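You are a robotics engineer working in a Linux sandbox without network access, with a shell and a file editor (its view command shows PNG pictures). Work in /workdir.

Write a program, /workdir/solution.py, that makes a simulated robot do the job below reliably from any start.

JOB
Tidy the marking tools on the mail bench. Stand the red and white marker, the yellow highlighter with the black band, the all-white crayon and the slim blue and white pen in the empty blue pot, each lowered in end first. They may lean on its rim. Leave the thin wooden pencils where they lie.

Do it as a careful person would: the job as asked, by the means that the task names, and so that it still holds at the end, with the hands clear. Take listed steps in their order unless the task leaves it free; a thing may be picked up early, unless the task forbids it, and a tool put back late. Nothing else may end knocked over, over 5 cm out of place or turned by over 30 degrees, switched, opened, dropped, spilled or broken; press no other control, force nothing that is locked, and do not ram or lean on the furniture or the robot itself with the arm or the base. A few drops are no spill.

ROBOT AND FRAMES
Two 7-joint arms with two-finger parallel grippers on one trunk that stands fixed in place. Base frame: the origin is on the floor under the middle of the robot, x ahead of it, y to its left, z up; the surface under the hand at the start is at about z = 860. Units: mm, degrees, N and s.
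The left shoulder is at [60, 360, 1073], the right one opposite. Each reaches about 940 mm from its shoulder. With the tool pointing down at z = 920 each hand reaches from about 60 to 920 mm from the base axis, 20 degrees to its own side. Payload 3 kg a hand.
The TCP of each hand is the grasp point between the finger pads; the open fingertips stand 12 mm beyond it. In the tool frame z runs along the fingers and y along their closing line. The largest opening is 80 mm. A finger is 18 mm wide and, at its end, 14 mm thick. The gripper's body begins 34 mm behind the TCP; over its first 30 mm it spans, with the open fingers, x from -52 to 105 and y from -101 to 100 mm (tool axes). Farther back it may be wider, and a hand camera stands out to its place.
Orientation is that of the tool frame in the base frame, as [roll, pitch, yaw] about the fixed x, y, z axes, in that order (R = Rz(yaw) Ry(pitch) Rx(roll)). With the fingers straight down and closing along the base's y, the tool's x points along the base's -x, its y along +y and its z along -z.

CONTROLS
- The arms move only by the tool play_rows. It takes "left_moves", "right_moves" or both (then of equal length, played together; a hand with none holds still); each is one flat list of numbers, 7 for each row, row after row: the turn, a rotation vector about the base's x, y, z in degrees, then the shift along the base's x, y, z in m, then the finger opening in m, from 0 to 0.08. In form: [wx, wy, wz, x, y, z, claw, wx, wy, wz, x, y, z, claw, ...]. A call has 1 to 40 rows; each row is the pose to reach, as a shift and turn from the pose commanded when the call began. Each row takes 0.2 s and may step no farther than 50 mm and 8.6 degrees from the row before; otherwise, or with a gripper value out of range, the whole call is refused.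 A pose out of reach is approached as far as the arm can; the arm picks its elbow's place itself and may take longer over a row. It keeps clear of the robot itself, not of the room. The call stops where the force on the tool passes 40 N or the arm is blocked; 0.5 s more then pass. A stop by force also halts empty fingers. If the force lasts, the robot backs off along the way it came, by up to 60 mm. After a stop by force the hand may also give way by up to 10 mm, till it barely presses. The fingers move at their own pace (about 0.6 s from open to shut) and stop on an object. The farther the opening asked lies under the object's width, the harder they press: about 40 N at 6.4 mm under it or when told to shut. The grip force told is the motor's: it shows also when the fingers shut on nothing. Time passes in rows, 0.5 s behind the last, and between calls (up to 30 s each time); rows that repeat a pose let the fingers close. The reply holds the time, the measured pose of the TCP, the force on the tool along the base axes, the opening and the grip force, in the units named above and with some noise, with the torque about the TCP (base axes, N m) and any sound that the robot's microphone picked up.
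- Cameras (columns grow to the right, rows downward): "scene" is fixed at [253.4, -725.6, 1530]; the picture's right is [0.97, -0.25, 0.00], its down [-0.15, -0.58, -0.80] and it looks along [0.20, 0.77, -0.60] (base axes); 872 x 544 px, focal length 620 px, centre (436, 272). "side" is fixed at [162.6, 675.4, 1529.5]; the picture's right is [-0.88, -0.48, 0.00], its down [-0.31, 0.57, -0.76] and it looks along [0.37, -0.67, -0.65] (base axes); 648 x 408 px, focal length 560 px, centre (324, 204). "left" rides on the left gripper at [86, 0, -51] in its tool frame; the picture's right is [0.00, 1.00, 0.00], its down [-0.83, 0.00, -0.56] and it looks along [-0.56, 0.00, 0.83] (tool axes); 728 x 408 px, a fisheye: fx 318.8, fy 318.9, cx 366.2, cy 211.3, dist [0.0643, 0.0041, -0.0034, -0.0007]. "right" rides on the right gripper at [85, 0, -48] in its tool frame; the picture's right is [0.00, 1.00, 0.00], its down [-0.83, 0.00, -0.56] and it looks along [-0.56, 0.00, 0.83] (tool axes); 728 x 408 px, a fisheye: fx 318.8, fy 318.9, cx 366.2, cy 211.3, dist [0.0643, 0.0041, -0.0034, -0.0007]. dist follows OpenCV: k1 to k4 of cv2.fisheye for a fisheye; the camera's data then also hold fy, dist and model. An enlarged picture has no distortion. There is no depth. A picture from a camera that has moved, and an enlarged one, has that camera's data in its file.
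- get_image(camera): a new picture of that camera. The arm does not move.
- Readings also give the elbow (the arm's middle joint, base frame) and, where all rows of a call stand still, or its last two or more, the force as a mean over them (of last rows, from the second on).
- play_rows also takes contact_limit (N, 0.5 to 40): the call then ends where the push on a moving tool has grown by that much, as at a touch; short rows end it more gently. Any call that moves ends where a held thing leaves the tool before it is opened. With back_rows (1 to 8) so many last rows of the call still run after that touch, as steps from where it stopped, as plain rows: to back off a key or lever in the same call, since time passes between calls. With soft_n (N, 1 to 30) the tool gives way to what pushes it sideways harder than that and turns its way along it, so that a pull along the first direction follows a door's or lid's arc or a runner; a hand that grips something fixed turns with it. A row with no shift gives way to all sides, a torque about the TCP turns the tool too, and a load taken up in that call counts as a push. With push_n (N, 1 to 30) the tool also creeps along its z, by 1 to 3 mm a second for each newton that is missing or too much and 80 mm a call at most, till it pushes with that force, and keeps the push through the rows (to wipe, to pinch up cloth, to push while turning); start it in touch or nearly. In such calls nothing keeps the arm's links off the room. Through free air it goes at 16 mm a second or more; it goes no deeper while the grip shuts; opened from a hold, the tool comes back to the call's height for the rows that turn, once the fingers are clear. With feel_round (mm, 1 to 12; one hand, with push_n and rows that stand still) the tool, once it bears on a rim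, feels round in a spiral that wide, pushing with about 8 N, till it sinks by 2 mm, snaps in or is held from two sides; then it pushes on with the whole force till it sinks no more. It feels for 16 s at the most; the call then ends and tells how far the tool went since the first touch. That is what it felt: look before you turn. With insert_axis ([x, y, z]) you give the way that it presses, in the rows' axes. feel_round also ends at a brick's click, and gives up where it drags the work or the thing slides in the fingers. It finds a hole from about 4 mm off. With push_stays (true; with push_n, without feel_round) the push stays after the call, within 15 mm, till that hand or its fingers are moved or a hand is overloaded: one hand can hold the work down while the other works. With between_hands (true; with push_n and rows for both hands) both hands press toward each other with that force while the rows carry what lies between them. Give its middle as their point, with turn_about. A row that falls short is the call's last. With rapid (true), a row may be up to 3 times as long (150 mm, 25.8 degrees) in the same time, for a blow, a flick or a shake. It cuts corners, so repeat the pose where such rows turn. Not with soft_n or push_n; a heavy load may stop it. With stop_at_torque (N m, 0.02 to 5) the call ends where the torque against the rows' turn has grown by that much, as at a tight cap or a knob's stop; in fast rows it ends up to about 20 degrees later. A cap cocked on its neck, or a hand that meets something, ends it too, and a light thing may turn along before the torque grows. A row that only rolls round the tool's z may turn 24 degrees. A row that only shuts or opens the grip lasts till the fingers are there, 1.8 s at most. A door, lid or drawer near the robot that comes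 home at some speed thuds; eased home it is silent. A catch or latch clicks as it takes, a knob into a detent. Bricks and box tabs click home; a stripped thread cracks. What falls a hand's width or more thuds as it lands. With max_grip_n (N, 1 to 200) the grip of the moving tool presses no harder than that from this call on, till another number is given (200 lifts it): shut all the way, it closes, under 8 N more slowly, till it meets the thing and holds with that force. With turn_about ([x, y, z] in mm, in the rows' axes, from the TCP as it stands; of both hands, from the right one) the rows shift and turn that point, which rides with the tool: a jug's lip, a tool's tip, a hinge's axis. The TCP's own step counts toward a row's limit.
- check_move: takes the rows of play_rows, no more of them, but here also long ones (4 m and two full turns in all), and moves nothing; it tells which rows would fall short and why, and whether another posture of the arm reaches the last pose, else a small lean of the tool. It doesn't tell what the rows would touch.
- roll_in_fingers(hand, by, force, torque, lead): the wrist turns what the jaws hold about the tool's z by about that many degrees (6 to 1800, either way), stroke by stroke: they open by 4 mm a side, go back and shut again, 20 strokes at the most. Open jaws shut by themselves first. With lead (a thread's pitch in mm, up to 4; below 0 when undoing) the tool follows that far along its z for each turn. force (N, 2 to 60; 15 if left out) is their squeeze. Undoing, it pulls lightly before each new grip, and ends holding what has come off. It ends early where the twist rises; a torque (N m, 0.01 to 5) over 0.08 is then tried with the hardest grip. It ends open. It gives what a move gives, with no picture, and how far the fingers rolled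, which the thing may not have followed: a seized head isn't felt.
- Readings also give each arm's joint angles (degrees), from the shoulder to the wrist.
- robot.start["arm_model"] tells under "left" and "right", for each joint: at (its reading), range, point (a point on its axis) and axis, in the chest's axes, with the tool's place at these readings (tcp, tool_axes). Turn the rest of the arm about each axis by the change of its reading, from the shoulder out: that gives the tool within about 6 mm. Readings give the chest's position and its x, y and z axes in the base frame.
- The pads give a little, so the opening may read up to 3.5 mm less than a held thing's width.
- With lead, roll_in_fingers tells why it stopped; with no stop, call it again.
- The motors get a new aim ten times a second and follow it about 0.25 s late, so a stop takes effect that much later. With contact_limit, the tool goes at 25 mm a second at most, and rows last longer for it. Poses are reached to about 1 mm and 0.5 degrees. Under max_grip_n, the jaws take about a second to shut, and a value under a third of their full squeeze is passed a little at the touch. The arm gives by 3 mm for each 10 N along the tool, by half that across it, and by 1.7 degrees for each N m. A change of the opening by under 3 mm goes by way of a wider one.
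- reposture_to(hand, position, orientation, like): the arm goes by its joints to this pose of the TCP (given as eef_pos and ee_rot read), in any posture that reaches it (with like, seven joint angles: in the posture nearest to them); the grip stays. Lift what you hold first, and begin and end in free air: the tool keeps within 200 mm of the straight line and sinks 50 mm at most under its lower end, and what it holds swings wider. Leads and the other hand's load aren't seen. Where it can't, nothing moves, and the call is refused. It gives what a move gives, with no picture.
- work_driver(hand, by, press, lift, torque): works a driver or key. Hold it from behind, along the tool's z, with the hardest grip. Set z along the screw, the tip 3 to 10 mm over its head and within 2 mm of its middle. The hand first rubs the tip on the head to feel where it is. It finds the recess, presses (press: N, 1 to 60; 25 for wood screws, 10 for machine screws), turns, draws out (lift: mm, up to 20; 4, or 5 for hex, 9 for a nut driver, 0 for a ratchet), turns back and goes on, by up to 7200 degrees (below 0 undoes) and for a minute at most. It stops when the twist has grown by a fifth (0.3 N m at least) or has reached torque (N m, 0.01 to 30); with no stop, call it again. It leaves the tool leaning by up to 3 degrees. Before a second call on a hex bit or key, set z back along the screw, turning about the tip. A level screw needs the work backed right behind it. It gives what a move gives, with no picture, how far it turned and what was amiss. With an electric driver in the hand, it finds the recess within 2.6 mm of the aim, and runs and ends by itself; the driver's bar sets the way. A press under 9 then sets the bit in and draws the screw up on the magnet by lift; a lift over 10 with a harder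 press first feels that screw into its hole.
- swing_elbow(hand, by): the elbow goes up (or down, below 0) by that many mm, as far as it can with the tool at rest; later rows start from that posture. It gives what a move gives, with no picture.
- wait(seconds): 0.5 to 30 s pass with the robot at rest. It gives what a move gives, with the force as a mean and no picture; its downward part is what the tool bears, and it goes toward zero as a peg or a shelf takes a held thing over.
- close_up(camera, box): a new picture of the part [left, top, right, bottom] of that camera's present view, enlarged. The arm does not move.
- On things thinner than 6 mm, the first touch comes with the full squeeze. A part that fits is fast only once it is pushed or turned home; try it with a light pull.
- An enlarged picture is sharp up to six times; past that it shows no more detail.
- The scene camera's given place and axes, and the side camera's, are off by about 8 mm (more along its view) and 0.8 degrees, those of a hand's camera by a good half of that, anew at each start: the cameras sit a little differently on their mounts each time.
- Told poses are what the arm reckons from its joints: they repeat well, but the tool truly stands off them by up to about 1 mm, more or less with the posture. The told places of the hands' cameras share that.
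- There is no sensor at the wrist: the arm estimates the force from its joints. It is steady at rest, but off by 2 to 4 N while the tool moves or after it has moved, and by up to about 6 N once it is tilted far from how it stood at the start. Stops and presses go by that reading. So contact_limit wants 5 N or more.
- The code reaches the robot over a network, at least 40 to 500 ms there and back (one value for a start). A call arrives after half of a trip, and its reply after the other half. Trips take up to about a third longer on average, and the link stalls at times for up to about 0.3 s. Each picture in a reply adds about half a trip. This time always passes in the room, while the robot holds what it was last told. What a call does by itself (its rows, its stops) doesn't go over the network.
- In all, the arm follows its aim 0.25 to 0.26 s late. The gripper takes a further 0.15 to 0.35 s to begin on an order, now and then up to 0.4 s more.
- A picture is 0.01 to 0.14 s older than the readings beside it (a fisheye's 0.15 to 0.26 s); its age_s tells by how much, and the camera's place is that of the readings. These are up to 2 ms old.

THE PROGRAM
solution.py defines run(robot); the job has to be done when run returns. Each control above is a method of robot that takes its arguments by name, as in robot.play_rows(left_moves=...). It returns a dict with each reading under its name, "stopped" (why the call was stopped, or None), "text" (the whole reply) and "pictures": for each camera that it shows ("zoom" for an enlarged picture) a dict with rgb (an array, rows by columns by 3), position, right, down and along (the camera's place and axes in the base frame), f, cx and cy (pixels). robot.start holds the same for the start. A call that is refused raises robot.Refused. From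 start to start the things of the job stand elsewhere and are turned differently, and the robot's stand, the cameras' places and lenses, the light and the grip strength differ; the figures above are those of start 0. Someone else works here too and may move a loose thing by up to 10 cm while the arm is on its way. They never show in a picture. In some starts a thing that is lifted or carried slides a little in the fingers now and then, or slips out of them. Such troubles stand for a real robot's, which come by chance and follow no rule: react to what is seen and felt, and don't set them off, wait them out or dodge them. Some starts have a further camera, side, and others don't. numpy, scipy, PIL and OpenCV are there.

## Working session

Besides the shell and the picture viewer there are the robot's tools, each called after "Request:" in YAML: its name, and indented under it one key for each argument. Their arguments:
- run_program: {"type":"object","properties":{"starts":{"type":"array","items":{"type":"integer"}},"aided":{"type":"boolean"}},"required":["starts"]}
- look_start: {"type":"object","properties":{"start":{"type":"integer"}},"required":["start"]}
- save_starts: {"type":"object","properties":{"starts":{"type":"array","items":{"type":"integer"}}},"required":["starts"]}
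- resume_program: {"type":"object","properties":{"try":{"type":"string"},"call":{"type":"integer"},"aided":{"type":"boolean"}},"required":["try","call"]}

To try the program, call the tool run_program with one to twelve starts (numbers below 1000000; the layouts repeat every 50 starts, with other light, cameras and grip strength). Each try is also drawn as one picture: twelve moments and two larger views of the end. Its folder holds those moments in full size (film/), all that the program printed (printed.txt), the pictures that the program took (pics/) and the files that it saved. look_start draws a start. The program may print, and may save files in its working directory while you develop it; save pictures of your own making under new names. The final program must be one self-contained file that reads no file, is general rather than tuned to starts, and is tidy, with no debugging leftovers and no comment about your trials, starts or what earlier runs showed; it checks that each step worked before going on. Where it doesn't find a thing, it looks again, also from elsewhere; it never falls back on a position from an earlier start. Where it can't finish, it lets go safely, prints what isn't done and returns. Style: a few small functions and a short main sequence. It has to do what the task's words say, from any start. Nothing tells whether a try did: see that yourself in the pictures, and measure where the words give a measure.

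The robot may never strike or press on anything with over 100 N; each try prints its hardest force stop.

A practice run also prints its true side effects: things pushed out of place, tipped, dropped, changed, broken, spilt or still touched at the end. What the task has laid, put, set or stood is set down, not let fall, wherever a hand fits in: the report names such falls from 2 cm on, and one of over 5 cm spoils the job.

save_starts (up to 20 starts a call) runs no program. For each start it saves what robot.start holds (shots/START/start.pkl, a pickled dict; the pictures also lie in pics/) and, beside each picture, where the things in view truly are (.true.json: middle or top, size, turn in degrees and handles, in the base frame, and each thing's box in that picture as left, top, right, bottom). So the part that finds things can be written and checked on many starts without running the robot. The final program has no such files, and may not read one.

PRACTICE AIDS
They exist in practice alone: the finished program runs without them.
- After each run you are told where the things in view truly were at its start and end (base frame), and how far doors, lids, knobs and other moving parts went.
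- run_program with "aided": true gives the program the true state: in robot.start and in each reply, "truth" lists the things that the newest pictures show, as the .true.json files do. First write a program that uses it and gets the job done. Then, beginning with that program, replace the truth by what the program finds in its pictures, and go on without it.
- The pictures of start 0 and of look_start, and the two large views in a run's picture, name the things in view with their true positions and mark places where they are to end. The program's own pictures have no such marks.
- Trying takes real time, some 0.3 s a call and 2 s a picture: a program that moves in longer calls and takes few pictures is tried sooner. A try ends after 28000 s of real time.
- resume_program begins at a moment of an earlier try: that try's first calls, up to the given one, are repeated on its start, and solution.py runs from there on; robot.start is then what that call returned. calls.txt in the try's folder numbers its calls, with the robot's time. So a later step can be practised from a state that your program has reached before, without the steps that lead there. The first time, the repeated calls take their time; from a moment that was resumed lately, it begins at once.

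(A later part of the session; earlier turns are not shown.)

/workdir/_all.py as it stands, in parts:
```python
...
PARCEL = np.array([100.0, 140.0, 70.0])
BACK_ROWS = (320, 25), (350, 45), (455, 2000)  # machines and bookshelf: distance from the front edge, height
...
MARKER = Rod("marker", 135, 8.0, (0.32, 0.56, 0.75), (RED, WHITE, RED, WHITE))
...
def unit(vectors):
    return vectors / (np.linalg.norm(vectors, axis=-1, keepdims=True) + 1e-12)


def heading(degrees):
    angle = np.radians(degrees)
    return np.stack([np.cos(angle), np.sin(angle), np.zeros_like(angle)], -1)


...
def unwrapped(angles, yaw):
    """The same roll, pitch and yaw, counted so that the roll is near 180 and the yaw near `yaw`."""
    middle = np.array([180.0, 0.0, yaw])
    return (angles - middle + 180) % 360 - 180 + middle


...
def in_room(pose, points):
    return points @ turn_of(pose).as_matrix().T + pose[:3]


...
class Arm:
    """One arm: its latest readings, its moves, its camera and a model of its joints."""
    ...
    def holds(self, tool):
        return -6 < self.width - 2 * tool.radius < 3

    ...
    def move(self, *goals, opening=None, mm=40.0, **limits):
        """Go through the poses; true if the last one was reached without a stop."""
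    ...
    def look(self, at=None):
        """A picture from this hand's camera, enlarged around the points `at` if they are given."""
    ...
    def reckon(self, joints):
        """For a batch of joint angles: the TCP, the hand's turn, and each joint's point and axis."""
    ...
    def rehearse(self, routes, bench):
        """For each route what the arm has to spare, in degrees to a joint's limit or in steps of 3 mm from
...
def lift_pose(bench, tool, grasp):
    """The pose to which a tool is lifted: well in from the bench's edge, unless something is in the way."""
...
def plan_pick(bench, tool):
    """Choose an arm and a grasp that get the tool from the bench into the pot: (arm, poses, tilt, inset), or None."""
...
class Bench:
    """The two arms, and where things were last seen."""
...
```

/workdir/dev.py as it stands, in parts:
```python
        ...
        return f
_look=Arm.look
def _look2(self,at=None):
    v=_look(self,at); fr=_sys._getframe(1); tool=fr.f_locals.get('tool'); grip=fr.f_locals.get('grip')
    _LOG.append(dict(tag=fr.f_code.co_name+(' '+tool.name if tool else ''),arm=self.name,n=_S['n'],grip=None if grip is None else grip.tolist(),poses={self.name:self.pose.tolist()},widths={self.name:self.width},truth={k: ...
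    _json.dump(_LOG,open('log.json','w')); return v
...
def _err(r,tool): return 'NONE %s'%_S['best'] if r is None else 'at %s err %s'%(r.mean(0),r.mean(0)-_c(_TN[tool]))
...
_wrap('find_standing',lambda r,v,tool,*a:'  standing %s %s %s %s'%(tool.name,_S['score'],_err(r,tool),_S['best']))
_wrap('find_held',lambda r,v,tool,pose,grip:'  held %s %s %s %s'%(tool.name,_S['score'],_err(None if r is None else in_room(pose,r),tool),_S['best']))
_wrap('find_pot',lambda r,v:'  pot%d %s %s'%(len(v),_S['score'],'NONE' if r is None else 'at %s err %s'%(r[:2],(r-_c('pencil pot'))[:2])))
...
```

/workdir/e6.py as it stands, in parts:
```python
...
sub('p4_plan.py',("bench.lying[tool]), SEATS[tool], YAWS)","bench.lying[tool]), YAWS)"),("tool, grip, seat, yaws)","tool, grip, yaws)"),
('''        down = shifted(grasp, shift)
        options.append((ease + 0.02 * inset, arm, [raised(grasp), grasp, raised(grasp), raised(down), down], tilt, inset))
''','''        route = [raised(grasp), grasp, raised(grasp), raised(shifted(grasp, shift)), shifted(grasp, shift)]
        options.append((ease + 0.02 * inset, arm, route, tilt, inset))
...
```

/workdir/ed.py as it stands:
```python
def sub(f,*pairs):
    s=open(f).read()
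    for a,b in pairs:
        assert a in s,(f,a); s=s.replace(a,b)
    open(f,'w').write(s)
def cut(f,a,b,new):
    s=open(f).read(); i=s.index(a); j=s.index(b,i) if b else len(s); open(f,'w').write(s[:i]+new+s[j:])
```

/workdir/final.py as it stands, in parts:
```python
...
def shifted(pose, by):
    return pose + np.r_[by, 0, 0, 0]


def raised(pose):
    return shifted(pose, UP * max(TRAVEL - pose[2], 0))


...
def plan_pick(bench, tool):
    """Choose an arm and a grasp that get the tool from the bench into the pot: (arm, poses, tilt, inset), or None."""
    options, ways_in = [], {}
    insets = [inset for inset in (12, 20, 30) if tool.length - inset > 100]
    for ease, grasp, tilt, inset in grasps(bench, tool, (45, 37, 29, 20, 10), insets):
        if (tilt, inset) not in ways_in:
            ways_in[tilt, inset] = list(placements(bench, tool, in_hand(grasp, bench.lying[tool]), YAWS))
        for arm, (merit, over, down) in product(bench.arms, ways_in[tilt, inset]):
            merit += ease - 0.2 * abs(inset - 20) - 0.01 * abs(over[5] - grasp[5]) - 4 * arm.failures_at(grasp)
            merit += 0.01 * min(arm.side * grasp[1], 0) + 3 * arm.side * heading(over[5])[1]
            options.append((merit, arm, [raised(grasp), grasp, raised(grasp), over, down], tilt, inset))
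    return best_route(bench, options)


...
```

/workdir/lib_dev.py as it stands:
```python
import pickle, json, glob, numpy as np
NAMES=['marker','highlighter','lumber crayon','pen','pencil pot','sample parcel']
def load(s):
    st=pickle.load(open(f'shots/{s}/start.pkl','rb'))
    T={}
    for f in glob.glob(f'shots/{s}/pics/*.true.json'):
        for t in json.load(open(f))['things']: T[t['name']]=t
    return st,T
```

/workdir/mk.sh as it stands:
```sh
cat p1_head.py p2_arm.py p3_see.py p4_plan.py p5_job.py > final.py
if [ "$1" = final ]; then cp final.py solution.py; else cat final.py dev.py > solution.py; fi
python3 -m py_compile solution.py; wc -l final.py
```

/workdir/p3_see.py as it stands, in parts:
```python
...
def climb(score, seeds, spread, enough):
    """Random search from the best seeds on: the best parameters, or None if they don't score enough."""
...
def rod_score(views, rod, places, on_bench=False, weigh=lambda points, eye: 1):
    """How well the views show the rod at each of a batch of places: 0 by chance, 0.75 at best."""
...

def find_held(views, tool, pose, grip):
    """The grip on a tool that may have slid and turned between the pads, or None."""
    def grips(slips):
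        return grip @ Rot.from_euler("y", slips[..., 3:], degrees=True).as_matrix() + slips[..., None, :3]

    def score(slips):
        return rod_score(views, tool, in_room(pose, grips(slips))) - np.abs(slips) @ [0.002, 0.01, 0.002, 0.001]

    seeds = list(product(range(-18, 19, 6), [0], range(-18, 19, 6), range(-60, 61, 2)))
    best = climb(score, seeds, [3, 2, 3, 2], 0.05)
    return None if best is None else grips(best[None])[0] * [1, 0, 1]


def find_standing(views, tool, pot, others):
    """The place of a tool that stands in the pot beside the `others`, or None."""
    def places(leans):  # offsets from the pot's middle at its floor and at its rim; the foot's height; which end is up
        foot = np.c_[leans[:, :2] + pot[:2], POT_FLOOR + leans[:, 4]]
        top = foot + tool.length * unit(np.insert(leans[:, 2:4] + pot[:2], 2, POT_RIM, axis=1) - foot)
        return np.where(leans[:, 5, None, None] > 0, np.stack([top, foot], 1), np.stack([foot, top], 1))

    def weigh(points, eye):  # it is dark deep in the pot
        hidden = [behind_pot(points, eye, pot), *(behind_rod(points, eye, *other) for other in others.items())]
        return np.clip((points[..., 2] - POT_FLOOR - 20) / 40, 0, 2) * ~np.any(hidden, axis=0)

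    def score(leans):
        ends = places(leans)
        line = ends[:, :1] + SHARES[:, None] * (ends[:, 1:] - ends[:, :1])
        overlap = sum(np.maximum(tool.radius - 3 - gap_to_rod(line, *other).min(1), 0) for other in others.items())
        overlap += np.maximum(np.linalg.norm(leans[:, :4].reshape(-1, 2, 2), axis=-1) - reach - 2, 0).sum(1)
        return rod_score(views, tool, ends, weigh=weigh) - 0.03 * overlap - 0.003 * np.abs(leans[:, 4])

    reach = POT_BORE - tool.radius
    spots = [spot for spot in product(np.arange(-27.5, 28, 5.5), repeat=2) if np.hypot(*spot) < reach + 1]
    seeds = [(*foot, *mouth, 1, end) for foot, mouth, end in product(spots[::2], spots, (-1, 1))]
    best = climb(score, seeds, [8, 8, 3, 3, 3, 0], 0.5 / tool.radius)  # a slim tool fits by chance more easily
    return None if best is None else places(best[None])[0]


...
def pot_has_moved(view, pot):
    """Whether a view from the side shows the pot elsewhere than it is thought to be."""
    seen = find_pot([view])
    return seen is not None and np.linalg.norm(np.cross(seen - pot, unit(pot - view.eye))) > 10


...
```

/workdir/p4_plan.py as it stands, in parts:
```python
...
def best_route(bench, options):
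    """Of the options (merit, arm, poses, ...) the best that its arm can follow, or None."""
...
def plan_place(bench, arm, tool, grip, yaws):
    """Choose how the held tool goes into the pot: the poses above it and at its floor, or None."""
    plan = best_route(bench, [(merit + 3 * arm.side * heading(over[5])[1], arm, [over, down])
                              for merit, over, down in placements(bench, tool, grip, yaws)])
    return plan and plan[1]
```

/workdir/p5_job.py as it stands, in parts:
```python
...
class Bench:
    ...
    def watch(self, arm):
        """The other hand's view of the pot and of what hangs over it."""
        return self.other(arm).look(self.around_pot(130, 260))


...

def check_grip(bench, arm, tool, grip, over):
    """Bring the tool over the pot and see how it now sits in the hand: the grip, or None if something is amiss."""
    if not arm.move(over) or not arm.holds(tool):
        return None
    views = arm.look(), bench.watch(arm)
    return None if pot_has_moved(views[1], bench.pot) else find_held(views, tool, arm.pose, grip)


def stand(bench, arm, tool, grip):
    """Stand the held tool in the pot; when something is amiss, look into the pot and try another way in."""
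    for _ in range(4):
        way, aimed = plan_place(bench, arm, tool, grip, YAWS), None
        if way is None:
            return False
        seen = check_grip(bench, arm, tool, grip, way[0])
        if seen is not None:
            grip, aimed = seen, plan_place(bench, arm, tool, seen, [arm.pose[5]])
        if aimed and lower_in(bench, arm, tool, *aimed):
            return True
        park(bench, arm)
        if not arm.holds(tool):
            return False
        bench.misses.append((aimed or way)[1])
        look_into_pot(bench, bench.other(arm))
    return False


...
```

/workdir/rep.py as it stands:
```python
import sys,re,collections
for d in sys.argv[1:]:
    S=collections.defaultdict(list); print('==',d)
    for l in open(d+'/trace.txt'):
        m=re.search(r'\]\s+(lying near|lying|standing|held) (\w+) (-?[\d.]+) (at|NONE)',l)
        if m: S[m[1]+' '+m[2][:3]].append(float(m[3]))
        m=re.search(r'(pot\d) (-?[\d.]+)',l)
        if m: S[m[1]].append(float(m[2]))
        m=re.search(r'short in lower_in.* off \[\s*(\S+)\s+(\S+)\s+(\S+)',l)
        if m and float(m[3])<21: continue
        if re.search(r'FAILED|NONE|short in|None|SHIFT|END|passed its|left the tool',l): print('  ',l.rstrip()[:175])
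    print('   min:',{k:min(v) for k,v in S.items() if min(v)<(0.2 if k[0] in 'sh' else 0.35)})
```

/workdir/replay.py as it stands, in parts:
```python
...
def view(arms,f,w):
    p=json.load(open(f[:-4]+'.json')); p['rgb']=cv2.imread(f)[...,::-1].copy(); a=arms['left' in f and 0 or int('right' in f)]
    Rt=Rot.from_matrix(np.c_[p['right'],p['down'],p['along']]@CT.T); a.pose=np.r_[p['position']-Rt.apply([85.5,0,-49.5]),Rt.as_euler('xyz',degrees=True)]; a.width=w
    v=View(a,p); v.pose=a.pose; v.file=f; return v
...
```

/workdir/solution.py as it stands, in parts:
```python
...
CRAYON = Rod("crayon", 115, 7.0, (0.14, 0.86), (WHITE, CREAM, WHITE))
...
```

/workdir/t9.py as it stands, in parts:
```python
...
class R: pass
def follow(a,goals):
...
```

```bash
cd /workdir && python3 - <<'E'
from ed import *
cut('p3_see.py','def find_held(','def find_standing(','''def find_held(shots, tool, grip):
    """The grip on a tool that may have slid and turned between the pads, or None.
    Each shot is a view and the pose that the hand had in it."""
    def grips(slips):
        return grip @ Rot.from_euler("y", slips[..., 3:], degrees=True).as_matrix() + slips[..., None, :3]

    def score(slips):
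        edges = np.mean([rod_score([view], tool, in_room(pose, grips(slips))) for view, pose in shots], axis=0)
        return edges - np.abs(slips) @ [0.002, 0.01, 0.002, 0.001]

    seeds = list(product(range(-18, 19, 6), [0], range(-18, 19, 6), range(-60, 61, 2)))
    best = climb(score, seeds, [3, 2, 3, 2], 0.05)
    return None if best is None else grips(best[None])[0] * [1, 0, 1]


''')
sub('p3_see.py',('np.linalg.norm(np.cross(seen - pot, unit(pot - view.eye))) > 10','np.linalg.norm(seen - pot) > 10'))
cut('p5_job.py','def check_grip(','def stand(','''def check_grip(bench, arm, tool, grip, over):
    """Bring the tool over the pot and see how it now sits in the hand: the grip, or None if something is amiss."""
    shots = []
    for pose in plan_show(bench, arm, over):
        if not arm.move(pose) or not arm.holds(tool):
            return None
        shots.append((bench.watch(arm), arm.pose))
    if pot_has_moved(shots[-1][0], bench.pot):
        return None
    return find_held([*shots, (arm.look(), arm.pose)], tool, grip)


''')
sub('p4_plan.py',('''    return plan and plan[1]
''','''    return plan and plan[1]


def plan_show(bench, arm, over):
    """The poses in which to show the held tool, `over` last. In one the other hand sees it from the side,
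    since a swing along the line of sight would not show."""
    turned = [over + [0, 0, 0, 0, 0, turn] for turn in (-60, -30, 30, 60)]
    plan = best_route(bench, [(20 * abs(heading(pose[5])[0]), arm, [pose, over]) for pose in turned])
    return plan[1] if plan else [over]
'''))
sub('dev.py',("lambda r,v,tool,pose,grip:'  held %s %s %s %s'%(tool.name,_S['score'],_err(None if r is None else in_room(pose,r),tool),_S['best'])","lambda r,v,tool,grip:'  held %s %s %s %s yaws %s'%(tool.name,_S['score'],_err(None if r is None else in_room(v[-1][1],r),tool),_S['best'],[int(p[5]) for _,p in v])"),
 ("poses={self.name:self.pose.tolist()}","poses={a.name:a.pose.tolist() for a in _ARMS}"),
 ("_look=Arm.look\n","_init=Arm.__init__\ndef _init2(self,*a): _init(self,*a); _ARMS.append(self)\nArm.__init__=_init2\n_look=Arm.look\n"))
E
tail -22 p4_plan.py
sh mk.sh
python3 - <<'E'
import numpy as np
c=np.load('/workdir/runs/017_start39/cal.npy')
E
grep -m8 "parcel\|pot4\|lying " runs/017_start39/trace.txt; sed -n 50,64p runs/017_start39/calls.txt | cut -c1-150
```

```text
    spots = np.array([(bench.front + x, y, BENCH) for x in (110, 170) for y in range(-250, 251, 25)])
    shift = (spots[gap_to_things(bench, spots, tool).argmax()] - bench.lying[tool].mean(0)) * [1, 1, 0]
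    options = []
    for arm, (ease, grasp, tilt, inset) in product(bench.arms, grasps(bench, tool, [0], range(15, 80, 12))):
        route = [raised(grasp), grasp, raised(grasp), raised(shifted(grasp, shift)), shifted(grasp, shift)]
        options.append((ease + 0.02 * inset, arm, route, tilt, inset))
    return best_route(bench, options)


def plan_place(bench, arm, tool, grip, yaws):
    """Choose how the held tool goes into the pot: the poses above it and at its floor, or None."""
    plan = best_route(bench, [(merit + 3 * arm.side * heading(over[5])[1], arm, [over, down])
                              for merit, over, down in placements(bench, tool, grip, yaws)])
    return plan and plan[1]


def plan_show(bench, arm, over):
    """The poses in which to show the held tool, `over` last. In one the other hand sees it from the side,
    since a swing along the line of sight would not show."""
    turned = [over + [0, 0, 0, 0, 0, turn] for turn in (-60, -30, 30, 60)]
    plan = best_route(bench, [(20 * abs(heading(pose[5])[0]), arm, [pose, over]) for pose in turned])
    return plan[1] if plan else [over]
846 final.py
[27 58s]   parcel at [ 894. -228.] err [-6.  2.] front err -4
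[27 58s]   lying marker 0.52 at [636.9  46.4 868. ] err [-2.1  0.4  0. ]
[27 58s]   lying highlighter 0.49 at [ 643.6 -247.4  867.5] err [-3.4  0.6  0.5]
[27 58s]   lying crayon 0.46 at [729.9 197.5 867. ] err [-2.1 -1.5  0. ]
[27 58s]   lying pen 0.55 at [682.8 321.4 864.5] err [-1.2  0.4  0.5]
[38 105s]   pot4 0.81 at [772.1  22.2] err [-1.9  0.2]
[42 116s]   lying near marker 0.54 at [635.7  46.1 868. ] err [-3.3  0.1  0. ]
[44 125s]   lying near marker 0.5 at [635.6  47.  868. ] err [-3.4  1.   0. ]
50 147.1 s play_rows
51 148.8 s play_rows
52 151.3 s play_rows
53 156.1 s play_rows
54 157.2 s reposture_to
55 158.9 s play_rows
56 160.6 s play_rows
57 161.7 s reposture_to
58 166.0 s play_rows
59 166.4 s get_image
60 170.1 s play_rows
61 170.5 s get_image
62 176.0 s play_rows
63 177.5 s play_rows
64 177.9 s get_image
```

```bash
cd /workdir && cat t9.py | head -30; cat > t29.py <<'E'
from t9 import *
Arm.can_follow=lambda s,g:True
st,T=load(1); r=R(); r.start=st
b=Bench(r); e=602; mid=np.array([894,-228,860.]); half=PARCEL*[.5,.5,1]+5
b.front=e; b.obstacles=np.array([(mid-half,mid+half),*[([e+d,-2000,0],[2000,2000,860+h]) for d,h in BACK_ROWS]])
b.pot=np.array([772,22,860.])
for a in b.arms:
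    a.joints=np.array([-10,-30,-10,125,0,85,-100.]); tcp,turn,*_=a.reckon(a.joints[None]); a.pose=np.r_[tcp[0],unwrapped(turn.as_euler('xyz',degrees=True)[0],180-90*a.side)]
    follow(a,[[400,a.side*max(480,a.side*b.pot[1]+340),1240,180,25,180-90*a.side]])
b.lying[MARKER]=np.array([636.9,46.4,868])+np.outer([1,-1],heading(307.))*67.5
a,route,tilt,inset=plan_pick(b,MARKER); print(a.name,tilt,np.array(route))
for k in range(1,6): print(k,a.rehearse(np.array([route[:k]]),b))
lift=lift_pose(b,MARKER,route[1]); print(lift, a.rehearse(np.array([[*route[:2],lift]]),b))
print(follow(a,[*route[:2],lift]),a.pose)
print(a.rehearse(np.array([[a.pose]]),b),a.rehearse(np.array([route[3:]]),b))
E
OMP_NUM_THREADS=1 python3 t29.py
```

```text
from off import *
from lib_dev import *
class R: pass
def follow(a,goals):
    for goal in a.path(goals):
        low,high=a.model['range'].T; joints=a.joints[None]; goal=goal[None]; aim=turn_of(goal)
        for _ in range(4):
            tcp, turn, points, axes = a.reckon(joints)
            error = np.c_[goal[:, :3] - tcp, (aim * turn.inv()).as_rotvec() * 300]
            effect = np.concatenate([np.cross(axes, tcp[:, None] - points), axes * 300], 2)
            step = effect @ np.linalg.solve(effect.swapaxes(1, 2) @ effect + 20 * np.eye(6), error[..., None])
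            joints = np.clip(joints + np.degrees(step[..., 0]), low, high)
        a.joints=joints[0]; a.pose=goal[0]
    return a.joints.round(),round(np.linalg.norm(error))
if __name__=='__main__':
  st,T=load(1); r=R(); r.start=st; a=Arm(r,'right')
  for x,y,z,pitch,turn in[(470,170,1200,-22,0),(520,340,1200,-15,15),(420,430,1170,-5,70)]:
    print(follow(a,[[x,y*a.side,z,180,pitch,180-turn*a.side]]))
  print(follow(a,[[400,-485,1170,180,33,270]]))
  class B:
    def seat(s,t): return heading({MARKER:205.,HIGHLIGHTER:285.,CRAYON:65.,PEN:135.}[t])
  b=B(); b.arms=[a]; pc=T['sample parcel']['centre']; print(pc); b.back=pc[0]-550+256+FREE_DEPTH; b.pot=tpot(T)
  b.clutter=cKDTree([[pc[0]+x,pc[1]+y,z] for x in range(-55,56,5) for y in range(-75,76,5) for z in range(870,931,10)])
  b.lying={t:tends(T,t) for t in TOOLS[1:]}; b.standing={}
  Arm.can_follow=lambda s,g:True
  p=plan_pick(b,HIGHLIGHTER)
  for i,g in enumerate(a.path(p[1],200.,30.),1): print(i,g.round(),*follow(a,[g]))
right 45 [[ 607.11   85.93 1075.    180.    -45.    307.  ]
 [ 607.11   85.93  876.    180.    -45.    307.  ]
 [ 607.11   85.93 1075.    180.    -45.    307.  ]
 [ 769.27  -21.28 1142.41  177.81   52.54  278.35]
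 [ 761.71   -0.5   978.9   177.81   52.54  278.35]]
1 [44.97]
2 [30.53]
3 [30.53]
4 [30.53]
5 [30.53]
[ 672.21   85.93 1075.    180.    -45.    307.  ] [30.53]
(array([ 34.,  51.,  26.,  51., -63.,  97., -72.]), 0) [ 672.21   85.93 1075.    180.    -45.    307.  ]
[44.71] [-90.]
```

```bash
cd /workdir && python3 - <<'E'
from ed import *
sub('p4_plan.py',
('''        for arm, (merit, over, down) in product(bench.arms, ways_in[tilt, inset]):
''','''        lift = lift_pose(bench, tool, grasp)
        for arm, (merit, over, down) in product(bench.arms, ways_in[tilt, inset]):
'''),
('[raised(grasp), grasp, raised(grasp), over, down]','[raised(grasp), grasp, lift, over, down]'),
('''        route = [raised(grasp), grasp, raised(grasp), raised(shifted(grasp, shift)), shifted(grasp, shift)]
''','''        down = shifted(grasp, shift)
        route = [raised(grasp), grasp, lift_pose(bench, tool, grasp), raised(down), down]
'''))
E
sh mk.sh; awk 'length>120' final.py; (OMP_NUM_THREADS=1 timeout 560 python3 t14.py 31 16 > o0.txt 2>&1 &  OMP_NUM_THREADS=1 timeout 560 python3 t14.py 32 16 > o1.txt 2>&1; wait); cat o0.txt o1.txt
```

```text
848 final.py
(array([  -6.,  -30.,  -19.,  123.,   14.,   96., -112.]), 0)
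marker [[29.0, 37.0, 45.0], [12.0, 20.0, 20.0], [12.7, 12.7, 13.6], [6.5, 6.5, 6.5]]
highlighter [[20.0, 20.0, 45.0], [12.0, 20.0, 20.0], [5.6, 5.8, 6.0], [3.5, 3.5, 6.3]]
crayon [[10.0, 10.0, 37.0], [12.0, 12.0, 12.0], [-0.6, 4.3, 5.6], [3.5, 3.5, 3.5]]
pen [[20.0, 29.0, 45.0], [12.0, 12.0, 20.0], [4.6, 5.2, 6.0], [-0.5, 1.1, 2.5]]
64 0
(array([  -6.,  -30.,  -19.,  123.,   14.,   96., -112.]), 0)
NONE crayon e 256 c [280. 229.] yaw -81 pot [293. -54.] parcel [ 550. -330.]
marker [[10.0, 20.0, 37.0], [20.0, 20.0, 20.0], [6.4, 10.9, 14.3], [6.5, 6.5, 6.5]]
highlighter [[10.0, 29.0, 41.0], [20.0, 20.0, 20.0], [4.4, 5.2, 6.0], [3.5, 4.9, 6.6]]
crayon [[10.0, 29.0, 45.0], [12.0, 12.0, 12.0], [3.1, 3.6, 5.4], [3.5, 3.5, 3.5]]
pen [[10.0, 37.0, 45.0], [12.0, 12.0, 20.0], [3.8, 5.0, 6.5], [1.5, 1.8, 3.4]]
64 1
```

```bash
cd /workdir && sh mk.sh && cat >> solution.py <<'E'
_grasps=grasps
def grasps(bench,tool,tilts,insets):
    return _grasps(bench,tool,(10,) if tool==CRAYON and len(tilts)>1 and sum(len(a.failed_grasps) for a in bench.arms)<3 else tilts,insets)
E
```

```text
848 final.py
```

Request:
run_program:
  starts: [43,39,122,137,128]
  aided: true

```text
start 43: the program ran to its end; ended at 423 s after 191 calls; force stops 0; side effects: none; picture: runs/018_start43/film.png
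truly, at the start (base frame, mm): marker middle [297.0, -49.0, 868.0], turned 145.0 degrees; pencil pot middle [392.0, 157.0, 905.0], turned 16.0 degrees; highlighter middle [404.0, -249.0, 867.0], turned -49.0 degrees; lumber crayon middle [346.0, 306.0, 867.0], turned 109.0 degrees; pen middle [418.0, 468.0, 864.0], turned -174.0 degrees; heavy stapler lever middle [808.0, 123.0, 1043.0], turned to -0.0 degrees (shut 0.0, open 24.0); sample parcel middle [550.0, -230.0, 895.0], turned -88.0 degrees; hole punch lever middle [828.0, 330.0, 1051.0], turned to -0.0 degrees (shut 0.0, open 36.0); postal scale tare key middle [629.0, -285.0, 888.0], slid to -0.0 (shut 0.0, open 3.0); postal scale middle [722.0, -230.0, 882.0], turned -90.0 degrees; sign in a laminating pouch middle [570.0, 425.0, 861.0], turned -179.0 degrees; sign in a laminating pouch middle [570.0, 285.0, 860.0], turned 178.0 degrees; postage meter clear key middle [769.0, -387.0, 978.0], slid to -0.0 (shut 0.0, open 3.0); staple driver middle [841.0, 123.0, 937.0], slid to 0.0 (shut -1.0, open 13.0); postage meter seven key middle [796.0, -387.0, 978.0], slid to -0.0 (shut 0.0, open 3.0); laminator power switch middle [774.0, 580.0, 952.0], turned to -12.0 degrees (shut -12.0, open 12.0)
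truly, at the end (base frame, mm): marker middle [372.0, 151.0, 931.0], turned 49.0 degrees; pencil pot middle [392.0, 157.0, 905.0], turned 16.0 degrees; highlighter middle [410.0, 151.0, 930.0], turned -162.0 degrees; lumber crayon middle [401.0, 172.0, 921.0], turned 163.0 degrees; pen middle [371.0, 171.0, 931.0], turned -40.0 degrees; sealed letter middle [557.0, -523.0, 870.0], turned -88.0 degrees; sealed letter middle [557.0, -519.0, 866.0], turned -90.0 degrees; sealed letter middle [557.0, -515.0, 862.0], turned -92.0 degrees; contract middle [375.0, -660.0, 862.0], turned 177.0 degrees; sign in a laminating pouch middle [570.0, 425.0, 861.0], turned -179.0 degrees; postage meter power switch middle [758.0, -505.0, 979.0], turned to 12.0 degrees (shut -12.0, open 12.0)
truly, parts that move: heavy stapler lever turns from 0 (shut) to 24 (open) degrees: -0 at the start, -0 to -0 on the way, -0 at the end; hole punch lever turns from 0 (shut) to 36 (open) degrees: -0 at the start, -0 to -0 on the way, -0 at the end; postal scale tare key slides from 0 (shut) to 3 (open) mm: -0 at the start, -0 to -0 on the way, -0 at the end; postage meter clear key slides from 0 (shut) to 3 (open) mm: -0 at the start, -0 to -0 on the way, -0 at the end; staple driver slides from -1 (shut) to 13 (open) mm: 0 at the start, 0 to 0 on the way, 0 at the end; postage meter seven key slides from 0 (shut) to 3 (open) mm: -0 at the start, -0 to -0 on the way, -0 at the end; laminator power switch turns from -12 (shut) to 12 (open) degrees: -12 at the start, -12 to -12 on the way, -12 at the end; postage meter power switch turns from -12 (shut) to 12 (open) degrees: 12 at the start, 12 to 12 on the way, 12 at the end

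start 39: the program ran to its end; ended at 955 s after 360 calls; force stops 0; side effects: none; picture: runs/018_start39/film.png
truly, at the start (base frame, mm): marker middle [639.0, 46.0, 868.0], turned 126.0 degrees; pencil pot middle [774.0, 22.0, 905.0], turned -153.0 degrees; highlighter middle [647.0, -248.0, 867.0], turned -150.0 degrees; lumber crayon middle [732.0, 199.0, 867.0], turned -152.0 degrees; pen middle [684.0, 321.0, 864.0], turned -124.0 degrees; sample parcel middle [900.0, -230.0, 895.0], turned -88.0 degrees
truly, at the end (base frame, mm): marker middle [761.0, 6.0, 932.0], turned -69.0 degrees; pencil pot middle [774.0, 22.0, 905.0], turned -153.0 degrees; highlighter middle [785.0, 30.0, 928.0], turned 74.0 degrees; lumber crayon middle [764.0, 38.0, 921.0], turned 102.0 degrees; pen middle [751.0, 31.0, 931.0], turned 4.0 degrees
truly, parts that move: combs drawer slides from 0 (shut) to 368 (open) mm: 0 at the start, 0 to 0 on the way, 0 at the end; staples drawer slides from 0 (shut) to 368 (open) mm: 0 at the start, 0 to 0 on the way, 0 at the end; heavy stapler lever turns from 0 (shut) to 24 (open) degrees: -0 at the start, -0 to -0 on the way, -0 at the end; postal scale tare key slides from 0 (shut) to 3 (open) mm: -0 at the start, -0 to -0 on the way, -0 at the end; staple driver slides from -1 (shut) to 13 (open) mm: 0 at the start, 0 to 0 on the way, 0 at the end; hole punch lever turns from 0 (shut) to 36 (open) degrees: -0 at the start, -0 to -0 on the way, -0 at the end

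start 122: the program ran to its end; ended at 1098 s after 468 calls; force stops 0; side effects: none; picture: runs/018_start122/film.png
truly, at the start (base frame, mm): marker middle [440.0, -44.0, 868.0], turned 134.0 degrees; pencil pot middle [301.0, -25.0, 905.0], turned 9.0 degrees; highlighter middle [396.0, -450.0, 867.0], turned -158.0 degrees; lumber crayon middle [434.0, 160.0, 867.0], turned -21.0 degrees; pen middle [339.0, 292.0, 864.0], turned 142.0 degrees; hole punch lever middle [827.0, 230.0, 1051.0], turned to -0.0 degrees (shut 0.0, open 36.0); sample parcel middle [550.0, -330.0, 895.0], turned -88.0 degrees; postal scale tare key middle [629.0, -385.0, 888.0], slid to -0.0 (shut 0.0, open 3.0); postal scale middle [723.0, -330.0, 882.0], turned -90.0 degrees; heavy stapler lever middle [808.0, 23.0, 1043.0], turned to -0.0 degrees (shut 0.0, open 24.0); postage meter clear key middle [769.0, -487.0, 978.0], slid to -0.0 (shut 0.0, open 3.0); postage meter seven key middle [796.0, -487.0, 978.0], slid to -0.0 (shut 0.0, open 3.0); postage meter zero key middle [769.0, -514.0, 978.0], slid to -0.0 (shut 0.0, open 3.0); postage meter four key middle [823.0, -487.0, 978.0], slid to -0.0 (shut 0.0, open 3.0); postage meter eight key middle [796.0, -514.0, 978.0], slid to -0.0 (shut 0.0, open 3.0); sign in a laminating pouch middle [570.0, 185.0, 860.0], turned 178.0 degrees
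truly, at the end (base frame, mm): marker middle [284.0, -25.0, 931.0], turned -152.0 degrees; pencil pot middle [301.0, -25.0, 905.0], turned 9.0 degrees; highlighter middle [318.0, -34.0, 931.0], turned 166.0 degrees; lumber crayon middle [320.0, -19.0, 921.0], turned 61.0 degrees; pen middle [293.0, -11.0, 931.0], turned -153.0 degrees; sample parcel middle [550.0, -330.0, 895.0], turned -88.0 degrees; bid middle [375.0, 670.0, 862.0], turned -176.0 degrees; sealed letter middle [557.0, -623.0, 870.0], turned -88.0 degrees; sealed letter middle [557.0, -619.0, 866.0], turned -90.0 degrees; postal scale tare key middle [629.0, -385.0, 888.0], slid to -0.0 (shut 0.0, open 3.0); sealed letter middle [557.0, -615.0, 862.0], turned -92.0 degrees; sign in a laminating pouch middle [570.0, 325.0, 861.0], turned -179.0 degrees
truly, parts that move: hole punch lever turns from 0 (shut) to 36 (open) degrees: -0 at the start, -0 to -0 on the way, -0 at the end; postal scale tare key slides from 0 (shut) to 3 (open) mm: -0 at the start, -0 to -0 on the way, -0 at the end; heavy stapler lever turns from 0 (shut) to 24 (open) degrees: -0 at the start, -0 to -0 on the way, -0 at the end; postage meter clear key slides from 0 (shut) to 3 (open) mm: -0 at the start, -0 to -0 on the way, -0 at the end; postage meter seven key slides from 0 (shut) to 3 (open) mm: -0 at the start, -0 to -0 on the way, -0 at the end; postage meter zero key slides from 0 (shut) to 3 (open) mm: -0 at the start, -0 to -0 on the way, -0 at the end; postage meter four key slides from 0 (shut) to 3 (open) mm: -0 at the start, -0 to -0 on the way, -0 at the end; postage meter eight key slides from 0 (shut) to 3 (open) mm: -0 at the start, -0 to -0 on the way, -0 at the end

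start 137: the program ran to its end; ended at 598 s after 242 calls; force stops 0; side effects: none; picture: runs/018_start137/film.png
truly, at the start (base frame, mm): marker middle [441.0, 88.0, 868.0], turned -170.0 degrees; pencil pot middle [437.0, -131.0, 905.0], turned 132.0 degrees; highlighter middle [375.0, -308.0, 867.0], turned 43.0 degrees; lumber crayon middle [525.0, -3.0, 867.0], turned -102.0 degrees; pen middle [434.0, 225.0, 864.0], turned 22.0 degrees; sample parcel middle [600.0, -280.0, 895.0], turned -88.0 degrees; postal scale tare key middle [679.0, -335.0, 888.0], slid to -0.0 (shut 0.0, open 3.0); sign in a laminating pouch middle [620.0, 235.0, 860.0], turned 178.0 degrees; heavy stapler lever middle [858.0, 73.0, 1043.0], turned to -0.0 degrees (shut 0.0, open 24.0)
truly, at the end (base frame, mm): marker middle [446.0, -134.0, 925.0], turned -31.0 degrees; pencil pot middle [437.0, -131.0, 905.0], turned 132.0 degrees; highlighter middle [425.0, -146.0, 931.0], turned -40.0 degrees; lumber crayon middle [447.0, -111.0, 921.0], turned 60.0 degrees; pen middle [412.0, -125.0, 932.0], turned 88.0 degrees; sealed letter middle [607.0, -573.0, 870.0], turned -88.0 degrees; sealed letter middle [607.0, -569.0, 866.0], turned -90.0 degrees; sealed letter middle [607.0, -565.0, 862.0], turned -92.0 degrees; contract middle [425.0, -710.0, 862.0], turned 177.0 degrees; sample parcel middle [600.0, -280.0, 895.0], turned -88.0 degrees; bid middle [425.0, 720.0, 862.0], turned -176.0 degrees
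truly, parts that move: postal scale tare key slides from 0 (shut) to 3 (open) mm: -0 at the start, -0 to -0 on the way, -0 at the end; heavy stapler lever turns from 0 (shut) to 24 (open) degrees: -0 at the start, -0 to -0 on the way, -0 at the end; hole punch lever turns from 0 (shut) to 36 (open) degrees: -0 at the start, -0 to -0 on the way, -0 at the end; laminator power switch turns from -12 (shut) to 12 (open) degrees: -12 at the start, -12 to -12 on the way, -12 at the end; staple driver slides from -1 (shut) to 13 (open) mm: 0 at the start, 0 to 0 on the way, 0 at the end; combs drawer slides from 0 (shut) to 368 (open) mm: 0 at the start, 0 to 0 on the way, 0 at the end; postage meter clear key slides from 0 (shut) to 3 (open) mm: -0 at the start, -0 to -0 on the way, -0 at the end; postage meter zero key slides from 0 (shut) to 3 (open) mm: -0 at the start, -0 to -0 on the way, -0 at the end

start 128: the program ran to its end; ended at 626 s after 245 calls; force stops 0; side effects: none; picture: runs/018_start128/film.png
truly, at the start (base frame, mm): marker middle [675.0, -197.0, 868.0], turned -144.0 degrees; pencil pot middle [599.0, -73.0, 905.0], turned -78.0 degrees; highlighter middle [738.0, -274.0, 867.0], turned 176.0 degrees; lumber crayon middle [754.0, -80.0, 867.0], turned 108.0 degrees; pen middle [643.0, 279.0, 864.0], turned 120.0 degrees; sign in a laminating pouch middle [870.0, 135.0, 860.0], turned 178.0 degrees; sign in a laminating pouch middle [870.0, 275.0, 861.0], turned -179.0 degrees
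truly, at the end (base frame, mm): marker middle [584.0, -83.0, 931.0], turned 77.0 degrees; pencil pot middle [599.0, -73.0, 905.0], turned -78.0 degrees; highlighter middle [616.0, -71.0, 931.0], turned 18.0 degrees; lumber crayon middle [580.0, -63.0, 921.0], turned -18.0 degrees; pen middle [597.0, -50.0, 931.0], turned -123.0 degrees
truly, parts that move: combs drawer slides from 0 (shut) to 368 (open) mm: 0 at the start, 0 to 0 on the way, 0 at the end; postal scale tare key slides from 0 (shut) to 3 (open) mm: -0 at the start, -0 to -0 on the way, -0 at the end; staples drawer slides from 0 (shut) to 368 (open) mm: 0 at the start, 0 to 0 on the way, 0 at the end; heavy stapler lever turns from 0 (shut) to 24 (open) degrees: -0 at the start, -0 to -0 on the way, -0 at the end; staple driver slides from -1 (shut) to 13 (open) mm: 0 at the start, 0 to 0 on the way, 0 at the end
```

```bash
cd /workdir; python3 rep.py runs/018_*; grep -h "held .* at\|PLAN" runs/018_*/trace.txt | sed 's/at \[[^]]*\]//; s/array.*//' | cut -c1-150
```

```text
== runs/018_start122
   [86 211s]   lying near highlighter -0.25 NONE [ 271.3 -493.4 -163.4]
   [86 211s]   pick FAILED w 32.8
   [90 219s] tidy highlighter FAILED
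   [142 350s]       stop: stopped in row 9 (right hand): the held thing left the tool; the commanded pose is now the measured one []
   [142 350s]       move fell short in check_grip right [ 368.2 -447.5 1084.5  181.6  -32.9   66.4] off [  75.6 -384.5  -58.4  -10.   -75.4 -291.6] [-49.8 -40.4  13.7 154.   40.3
   [150 365s] tidy highlighter FAILED
   [199 486s]       stop: stopped in row 7 (right hand): the held thing left the tool; the commanded pose is now the measured one []
   [199 486s]       move fell short in pick right [ 362.5 -494.1 1074.8  179.7  -44.6   40.1] off [-0.2 -0.3 -0.2  0.   0.3 -0.2] [-57.3 -44.9  10.8 162.6  55.9  72.6  67.2] w 0.
   [199 486s]   pick FAILED w 0.0
   [204 499s] tidy highlighter FAILED
   [249 610s]       move fell short in pick right [ 423.9 -441.9  900.6  179.8  -36.9  218.8] off [-0.4  0.  24.7 -0.2  0.1 -0.1] [-20.2   3.9  17.8 141.5 -26.5  67.  -23.4] w 32
   [249 610s]   pick FAILED w 32.8
   [253 618s] tidy highlighter FAILED
   [337 813s]       move fell short in pick left [379.  262.3 875.  180.  -45.  142.5] off [-0.3 -0.1 -0.1  0.   0.   0.2] [-18.7  14.5  41.1 137.3 -18.4  77.9  -0.6] w 27.3
   [383 914s]       stop: stopped in row 7 (right hand): the held thing left the tool; the commanded pose is now the measured one ['heard: thud']
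   [383 914s]       move fell short in check_grip right [ 353.2 -443.9 1084.   178.5  -33.6   75.3] off [  15.9 -400.7  -58.9    9.6  -78.2 -256.9] [-51.2 -41.8  13.5 154.7  39.3
   [391 929s] tidy highlighter FAILED
   [468 1098s] END cpu 217
   min: {'lying near hig': -0.25, 'lying near cra': 0.28, 'held cra': 0.17, 'standing cra': 0.14}
== runs/018_start128
   [47 135s]   pick FAILED w 33.9
   [52 148s] tidy marker FAILED
   [245 626s] END cpu 119
   min: {'pot1': 0.31, 'lying near mar': 0.34, 'lying near cra': 0.23, 'standing cra': 0.17}
== runs/018_start137
   [83 217s]       move fell short in pick right [ 411.5 -274.   888.8  179.4  -20.   222.3] off [-0.  -0.1 12.9 -0.6  0.   0.8] [-16.8  -3.1  33.8 150.2  -8.1  51.  -19.4] w 33.
   [83 217s]   pick FAILED w 33.2
   [87 225s] tidy highlighter FAILED
   [242 598s] END cpu 115
   min: {'lying cra': 0.34, 'pot1': 0.32, 'lying near cra': 0.1, 'held cra': 0.18}
== runs/018_start39
   [48 140s]       stop: stopped in row 7 (right hand): the held thing left the tool; the commanded pose is now the measured one []
   [48 140s]       move fell short in pick right [ 662.7   85.7 1046.3  180.1  -28.7  306.6] off [ -9.   -0.3 -28.7   0.1   0.2   0.1] [ 32.4  44.3  19.2  60.1 -41.7  85.  -72.9]
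   [48 140s]   pick FAILED w 0.0
   [52 150s] tidy marker FAILED
   [190 528s]       move fell short in lower_in left [753.1  39.9 974.9 158.8  79.1  98.2] off [-0.9 -1.  21.3  0.6  0.1  0.6] [  -2.3   37.3   25.1   98.6  112.9   40.1 -150.1] 
   [219 608s]       stop: stopped in row 7 (left hand): the held thing left the tool; the commanded pose is now the measured one []
   [219 608s]       move fell short in pick left [ 732.5  370.4 1053.9  179.9  -45.   236.3] off [ -1.3   0.8 -21.1   0.4   0.1   0. ] [-14.9  51.3   7.6  46.3  28.1 113.   51.8]
   [219 608s]   pick FAILED w 0.0
   [224 619s] tidy pen FAILED
   [275 748s]       stop: stopped in row 12 (left hand): the held thing left the tool; the commanded pose is now the measured one ['heard: thud']
   [275 748s]       move fell short in check_grip left [ 707.4  140.5 1119.2  180.1    5.2  107.4] off [-31.1 109.7 -34.5   0.1 -39.8 -42.6] [  4.5  22.2  16.2  82.9  -2.   72.6 
   [282 761s] tidy pen FAILED
   [360 955s] END cpu 150
   min: {'standing hig': 0.15, 'lying near cra': 0.12, 'standing cra': 0.18}
== runs/018_start43
   [191 422s] END cpu 85
   min: {'lying cra': 0.29, 'pot1': 0.34, 'lying near cra': 0.18}
[39 101s] PLAN marker ('right', 45, 20, 
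[57 142s]   held marker 0.42  err [ 0.7 -0.6  0.4] [ 1.7 -0.  -1.4  0.8] yaws [361, 301, 301]
[81 189s] PLAN highlighter ('right', 10, 30, 
[129 311s] PLAN highlighter ('right', 45, 20, 
[189 453s] PLAN highlighter ('right', 45, 20, 
[243 587s] PLAN highlighter ('right', 37, 30, 
[292 704s] PLAN crayon ('left', 29, 12, 
[309 740s]   held crayon 0.17  err [0.  0.7 1.2] [1.2 0.3 1.8 1.3] yaws [11, 71, 71]
[331 786s] PLAN pen ('left', 45, 20, 
[348 828s]   held pen 0.46  err [-0.1 -0.   0.5] [ 0.5  0.7  0.9 -0.1] yaws [17, 77, 77]
[370 875s] PLAN highlighter ('right', 45, 20, 
[430 1008s] PLAN highlighter ('right', 20, 20, 
[447 1050s]   held highlighter 0.36  err [ 0.3 -1.1 -0.1] [ 1.2  0.  -0.6 -0. ] yaws [327, 266, 266]
[39 102s] PLAN marker ('right', 45, 20, 
[91 253s] PLAN marker ('right', 10, 30, 
[108 296s]   held marker 0.4  err [ 0.1 -0.4  0.8] [-0.2  2.1  0.1 -0.7] yaws [335, 274, 274]
[130 348s] PLAN highlighter ('right', 45, 20, 
[146 388s]   held highlighter 0.42  err [0.2 0.2 1.5] [ 0.1  1.4 -0.1  0. ] yaws [327, 296, 296]
[168 438s] PLAN crayon ('right', 10, 12, 
[186 479s]   held crayon 0.23  err [0.6 0.  1. ] [-0.2  2.1  0.3 -1. ] yaws [320, 260, 260]
[208 534s] PLAN pen ('left', 45, 20, 
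[224 574s]   held pen 0.5  err [-1.4 -2.3  0.1] [-1.9 -0.1  1.7 -0.1] yaws [29, 59, 59]
[39 101s] PLAN marker ('left', 45, 20, 
[55 141s]   held marker 0.32  err [ 0.3 -1.2  1.1] [-0.1 -0.9  1.6  0.1] yaws [23, 83, 83]
[77 191s] PLAN highlighter ('right', 20, 20, 
[126 321s] PLAN highlighter ('right', 20, 20, 
[145 373s]   held highlighter 0.37  err [ 0.  -0.5  0.1] [-0.3  0.   1.  -1.4] yaws [337, 276, 276]
[167 421s] PLAN crayon ('left', 10, 12, 
[183 454s]   held crayon 0.18  err [-1.2 -1.9  1.9] [-0.3 -0.6  2.  -0.1] yaws [29, 58, 58]
[205 504s] PLAN pen ('left', 45, 20, 
[221 548s]   held pen 0.4  err [0.  1.1 1.2] [ 0.5 -1.1 -2.4 -0. ] yaws [162, 102, 102]
[39 110s] PLAN marker ('right', 29, 20, 
[91 261s] PLAN marker ('left', 45, 20, 
[109 308s]   held marker 0.39  err [0.1 1.  0.8] [ 2.2 -0.6 -1.2  0.6] yaws [161, 100, 100]
[131 368s] PLAN highlighter ('right', 45, 12, 
[149 420s]   held highlighter 0.37  err [-2.5  0.4  1.9] [ 0.7  0.5 -0.5  2.8] yaws [189, 220, 220]
[171 479s] PLAN crayon ('left', 10, 12, 
[187 516s]   held crayon 0.28  err [-0.9 -0.3  4.4] [-1.4 -0.7 -0.7 -0.6] yaws [56, 119, 119]
[209 571s] PLAN pen ('left', 45, 12, 
[263 710s] PLAN pen ('left', 45, 12, 
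[321 852s] PLAN pen ('left', 45, 12, 
[339 900s]   held pen 0.38  err [-1.3  1.   1.1] [ 0.  -0.3 -0.6 -0.1] yaws [150, 180, 180]
[39 93s] PLAN marker ('right', 45, 20, 
[55 131s]   held marker 0.33  err [0.3 1.3 1.2] [0.  2.2 1.4 0.2] yaws [338, 278, 278]
[77 176s] PLAN highlighter ('right', 45, 20, 
[93 213s]   held highlighter 0.34  err [ 0.6  1.6 -0. ] [-1.6  1.3  1.2 -0.5] yaws [332, 273, 273]
[115 257s] PLAN crayon ('left', 10, 12, 
[131 288s]   held crayon 0.21  err [-1.1  2.4 -2.5] [ 3.5 -0.1 -2.7 -0.4] yaws [19, 81, 81]
[153 333s] PLAN pen ('left', 37, 12, 
[170 379s]   held pen 0.49  err [-1.1  0.2 -0.4] [-0.6  0.1 -0.6 -1.1] yaws [-8, 50, 50]
```

```bash
cd /workdir && awk -F'[[ ]' '$2>=77 && $2<=135' runs/018_start137/trace.txt | grep -v "standing\|pot[148] " | cut -c1-210; echo; awk -F'[[ ]' '$2>=230 && $2<=292' runs/018_start122/trace.txt | grep -v "standing\|pot[148] " | cut -c1-210; echo;  awk -F'[[ ]' '$2>=39 && $2<=91' runs/018_start128/trace.txt | cut -c1-210
```

```text
[77 191s] PLAN highlighter ('right', 20, 20, array([ 411., -274.,  876.,  180.,  -20.,  222.]), array([ 428., -155.,  981.,  166.,   70.,  247.]))
[80 206s]   lying near highlighter 0.56 at [ 373.  -306.8  867.5] err [-2.   1.2  0.5]
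[82 213s]   lying near highlighter 0.48 at [ 374.4 -306.7  867.5] err [-0.6  1.3  0.5]
[83 217s]       stop: stopped in row 2 (right hand): the force on the tool changed by as much as was asked; the commanded pose now l []
[83 217s]       move fell short in pick right [ 411.5 -274.   888.8  179.4  -20.   222.3] off [-0.  -0.1 12.9 -0.6  0.   0.8] [-16.8  -3.1  33.8 150.2  -8.1  51.  -19.4] w 33.2
[83 217s]   pick FAILED w 33.2
[87 225s] tidy highlighter FAILED
[114 276s]   parcel at [ 596. -278.] err [-4.  2.] front err -2
[114 276s]   lying highlighter 0.48 at [ 409.7 -230.7  867.5] err [-0.3  1.3  0.5]
[114 276s]   lying crayon 0.36 at [521.6  -4.4 867. ] err [-3.4 -1.4  0. ]
[114 276s]   lying pen 0.58 at [433.1 224.9 864.5] err [-0.9 -0.1  0.5]
[126 321s] PLAN highlighter ('right', 20, 20, array([ 374., -265.,  876.,  180.,  -20.,   44.]), array([ 427., -155.,  981.,  166.,   70.,  247.]))
[130 340s]   lying near highlighter 0.54 at [ 409.8 -231.5  867.5] err [-0.2  0.5  0.5]
[132 348s]   lying near highlighter 0.48 at [ 409.2 -233.   867.5] err [-0.8 -1.   0.5]
[134 353s]   lying near highlighter 0.35 at [ 409.6 -234.9  867.5] err [-0.4 -2.9  0.5]

[231 547s]   parcel at [ 550. -326.] err [0. 4.] front err 0
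[231 547s]   lying highlighter 0.53 at [ 391.8 -467.3  867.5] err [-0.2 -0.3  0.5]
[231 547s]   lying crayon 0.35 at [435.8 158.5 867. ] err [ 1.8 -1.5  0. ]
[231 547s]   lying pen 0.56 at [338.5 292.6 864.5] err [-0.5  0.6  0.5]
[243 587s] PLAN highlighter ('right', 37, 30, array([ 423., -443.,  876.,  180.,  -37.,  219.]), array([313., -46., 971., 180.,  51., 300.]))
[246 600s]   lying near highlighter 0.58 at [ 393.3 -466.8  867.5] err [1.3 0.2 0.5]
[248 607s]   lying near highlighter 0.55 at [ 393.6 -466.7  867.5] err [1.6 0.3 0.5]
[249 610s]       stop: stopped in row 2 (right hand): the force on the tool changed by as much as was asked; the commanded pose now l []
[249 610s]       move fell short in pick right [ 423.9 -441.9  900.6  179.8  -36.9  218.8] off [-0.4  0.  24.7 -0.2  0.1 -0.1] [-20.2   3.9  17.8 141.5 -26.5  67.  -23.4] w 32.8
[249 610s]   pick FAILED w 32.8
[253 618s] tidy highlighter FAILED
[280 666s]   parcel at [ 548. -328.] err [-2.  2.] front err 0
[280 666s]   lying highlighter 0.56 at [ 392.  -467.6  867.5] err [ 0.  -0.6  0.5]
[280 666s]   lying crayon 0.39 at [435.4 158.7 867. ] err [ 1.4 -1.3  0. ]
[280 666s]   lying pen 0.57 at [338.9 292.4 864.5] err [-0.1  0.4  0.5]
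[292 704s] PLAN crayon ('left', 29, 12, array([480., 142., 876., 180., -29., 160.]), array([310.,  -0., 969., 170.,  61.,  71.]))

[39 102s] PLAN marker ('right', 45, 20, array([ 634., -227.,  876.,  180.,  -45.,   36.]), array([584., -96., 979., 174.,  51., 255.]))
[42 122s]   pot1 0.78 at [597.5 -76. ] err [-1.5 -3. ]
[43 122s]   lying near marker 0.59 at [ 674.6 -197.8  868. ] err [-0.4 -0.8  0. ]
[45 130s]   lying near marker 0.53 at [ 674.6 -198.2  868. ] err [-0.4 -1.2  0. ]
[47 135s]   lying near marker 0.36 at [ 724.7 -190.5  868. ] err [-0.3 -1.5  0. ]
[47 135s]   pick FAILED w 33.9
[52 148s] tidy marker FAILED
[79 200s]   parcel at [ 812. -378.] err [-38.   2.] front err -4
[79 200s]   pot8 0.81 at [596.  -73.9] err [-3.  -0.9]
[79 200s]   lying marker 0.5 at [ 724.1 -189.7  868. ] err [-0.9 -0.7  0. ]
[79 200s]   lying highlighter 0.5 at [ 736.5 -273.9  867.5] err [-1.5  0.1  0.5]
[79 200s]   lying crayon 0.38 at [750.4 -79.3 867. ] err [-3.6  0.7  0. ]
[79 200s]   lying pen 0.58 at [640.8 277.8 864.5] err [-2.2 -1.2  0.5]
[90 253s]   pot4 0.86 at [597.1 -73.1] err [-1.9 -0.1]
[91 253s] PLAN marker ('right', 10, 30, array([ 756., -167.,  876.,  180.,  -10.,  216.]), array([583., -92., 971., 180.,  80., 260.]))
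```

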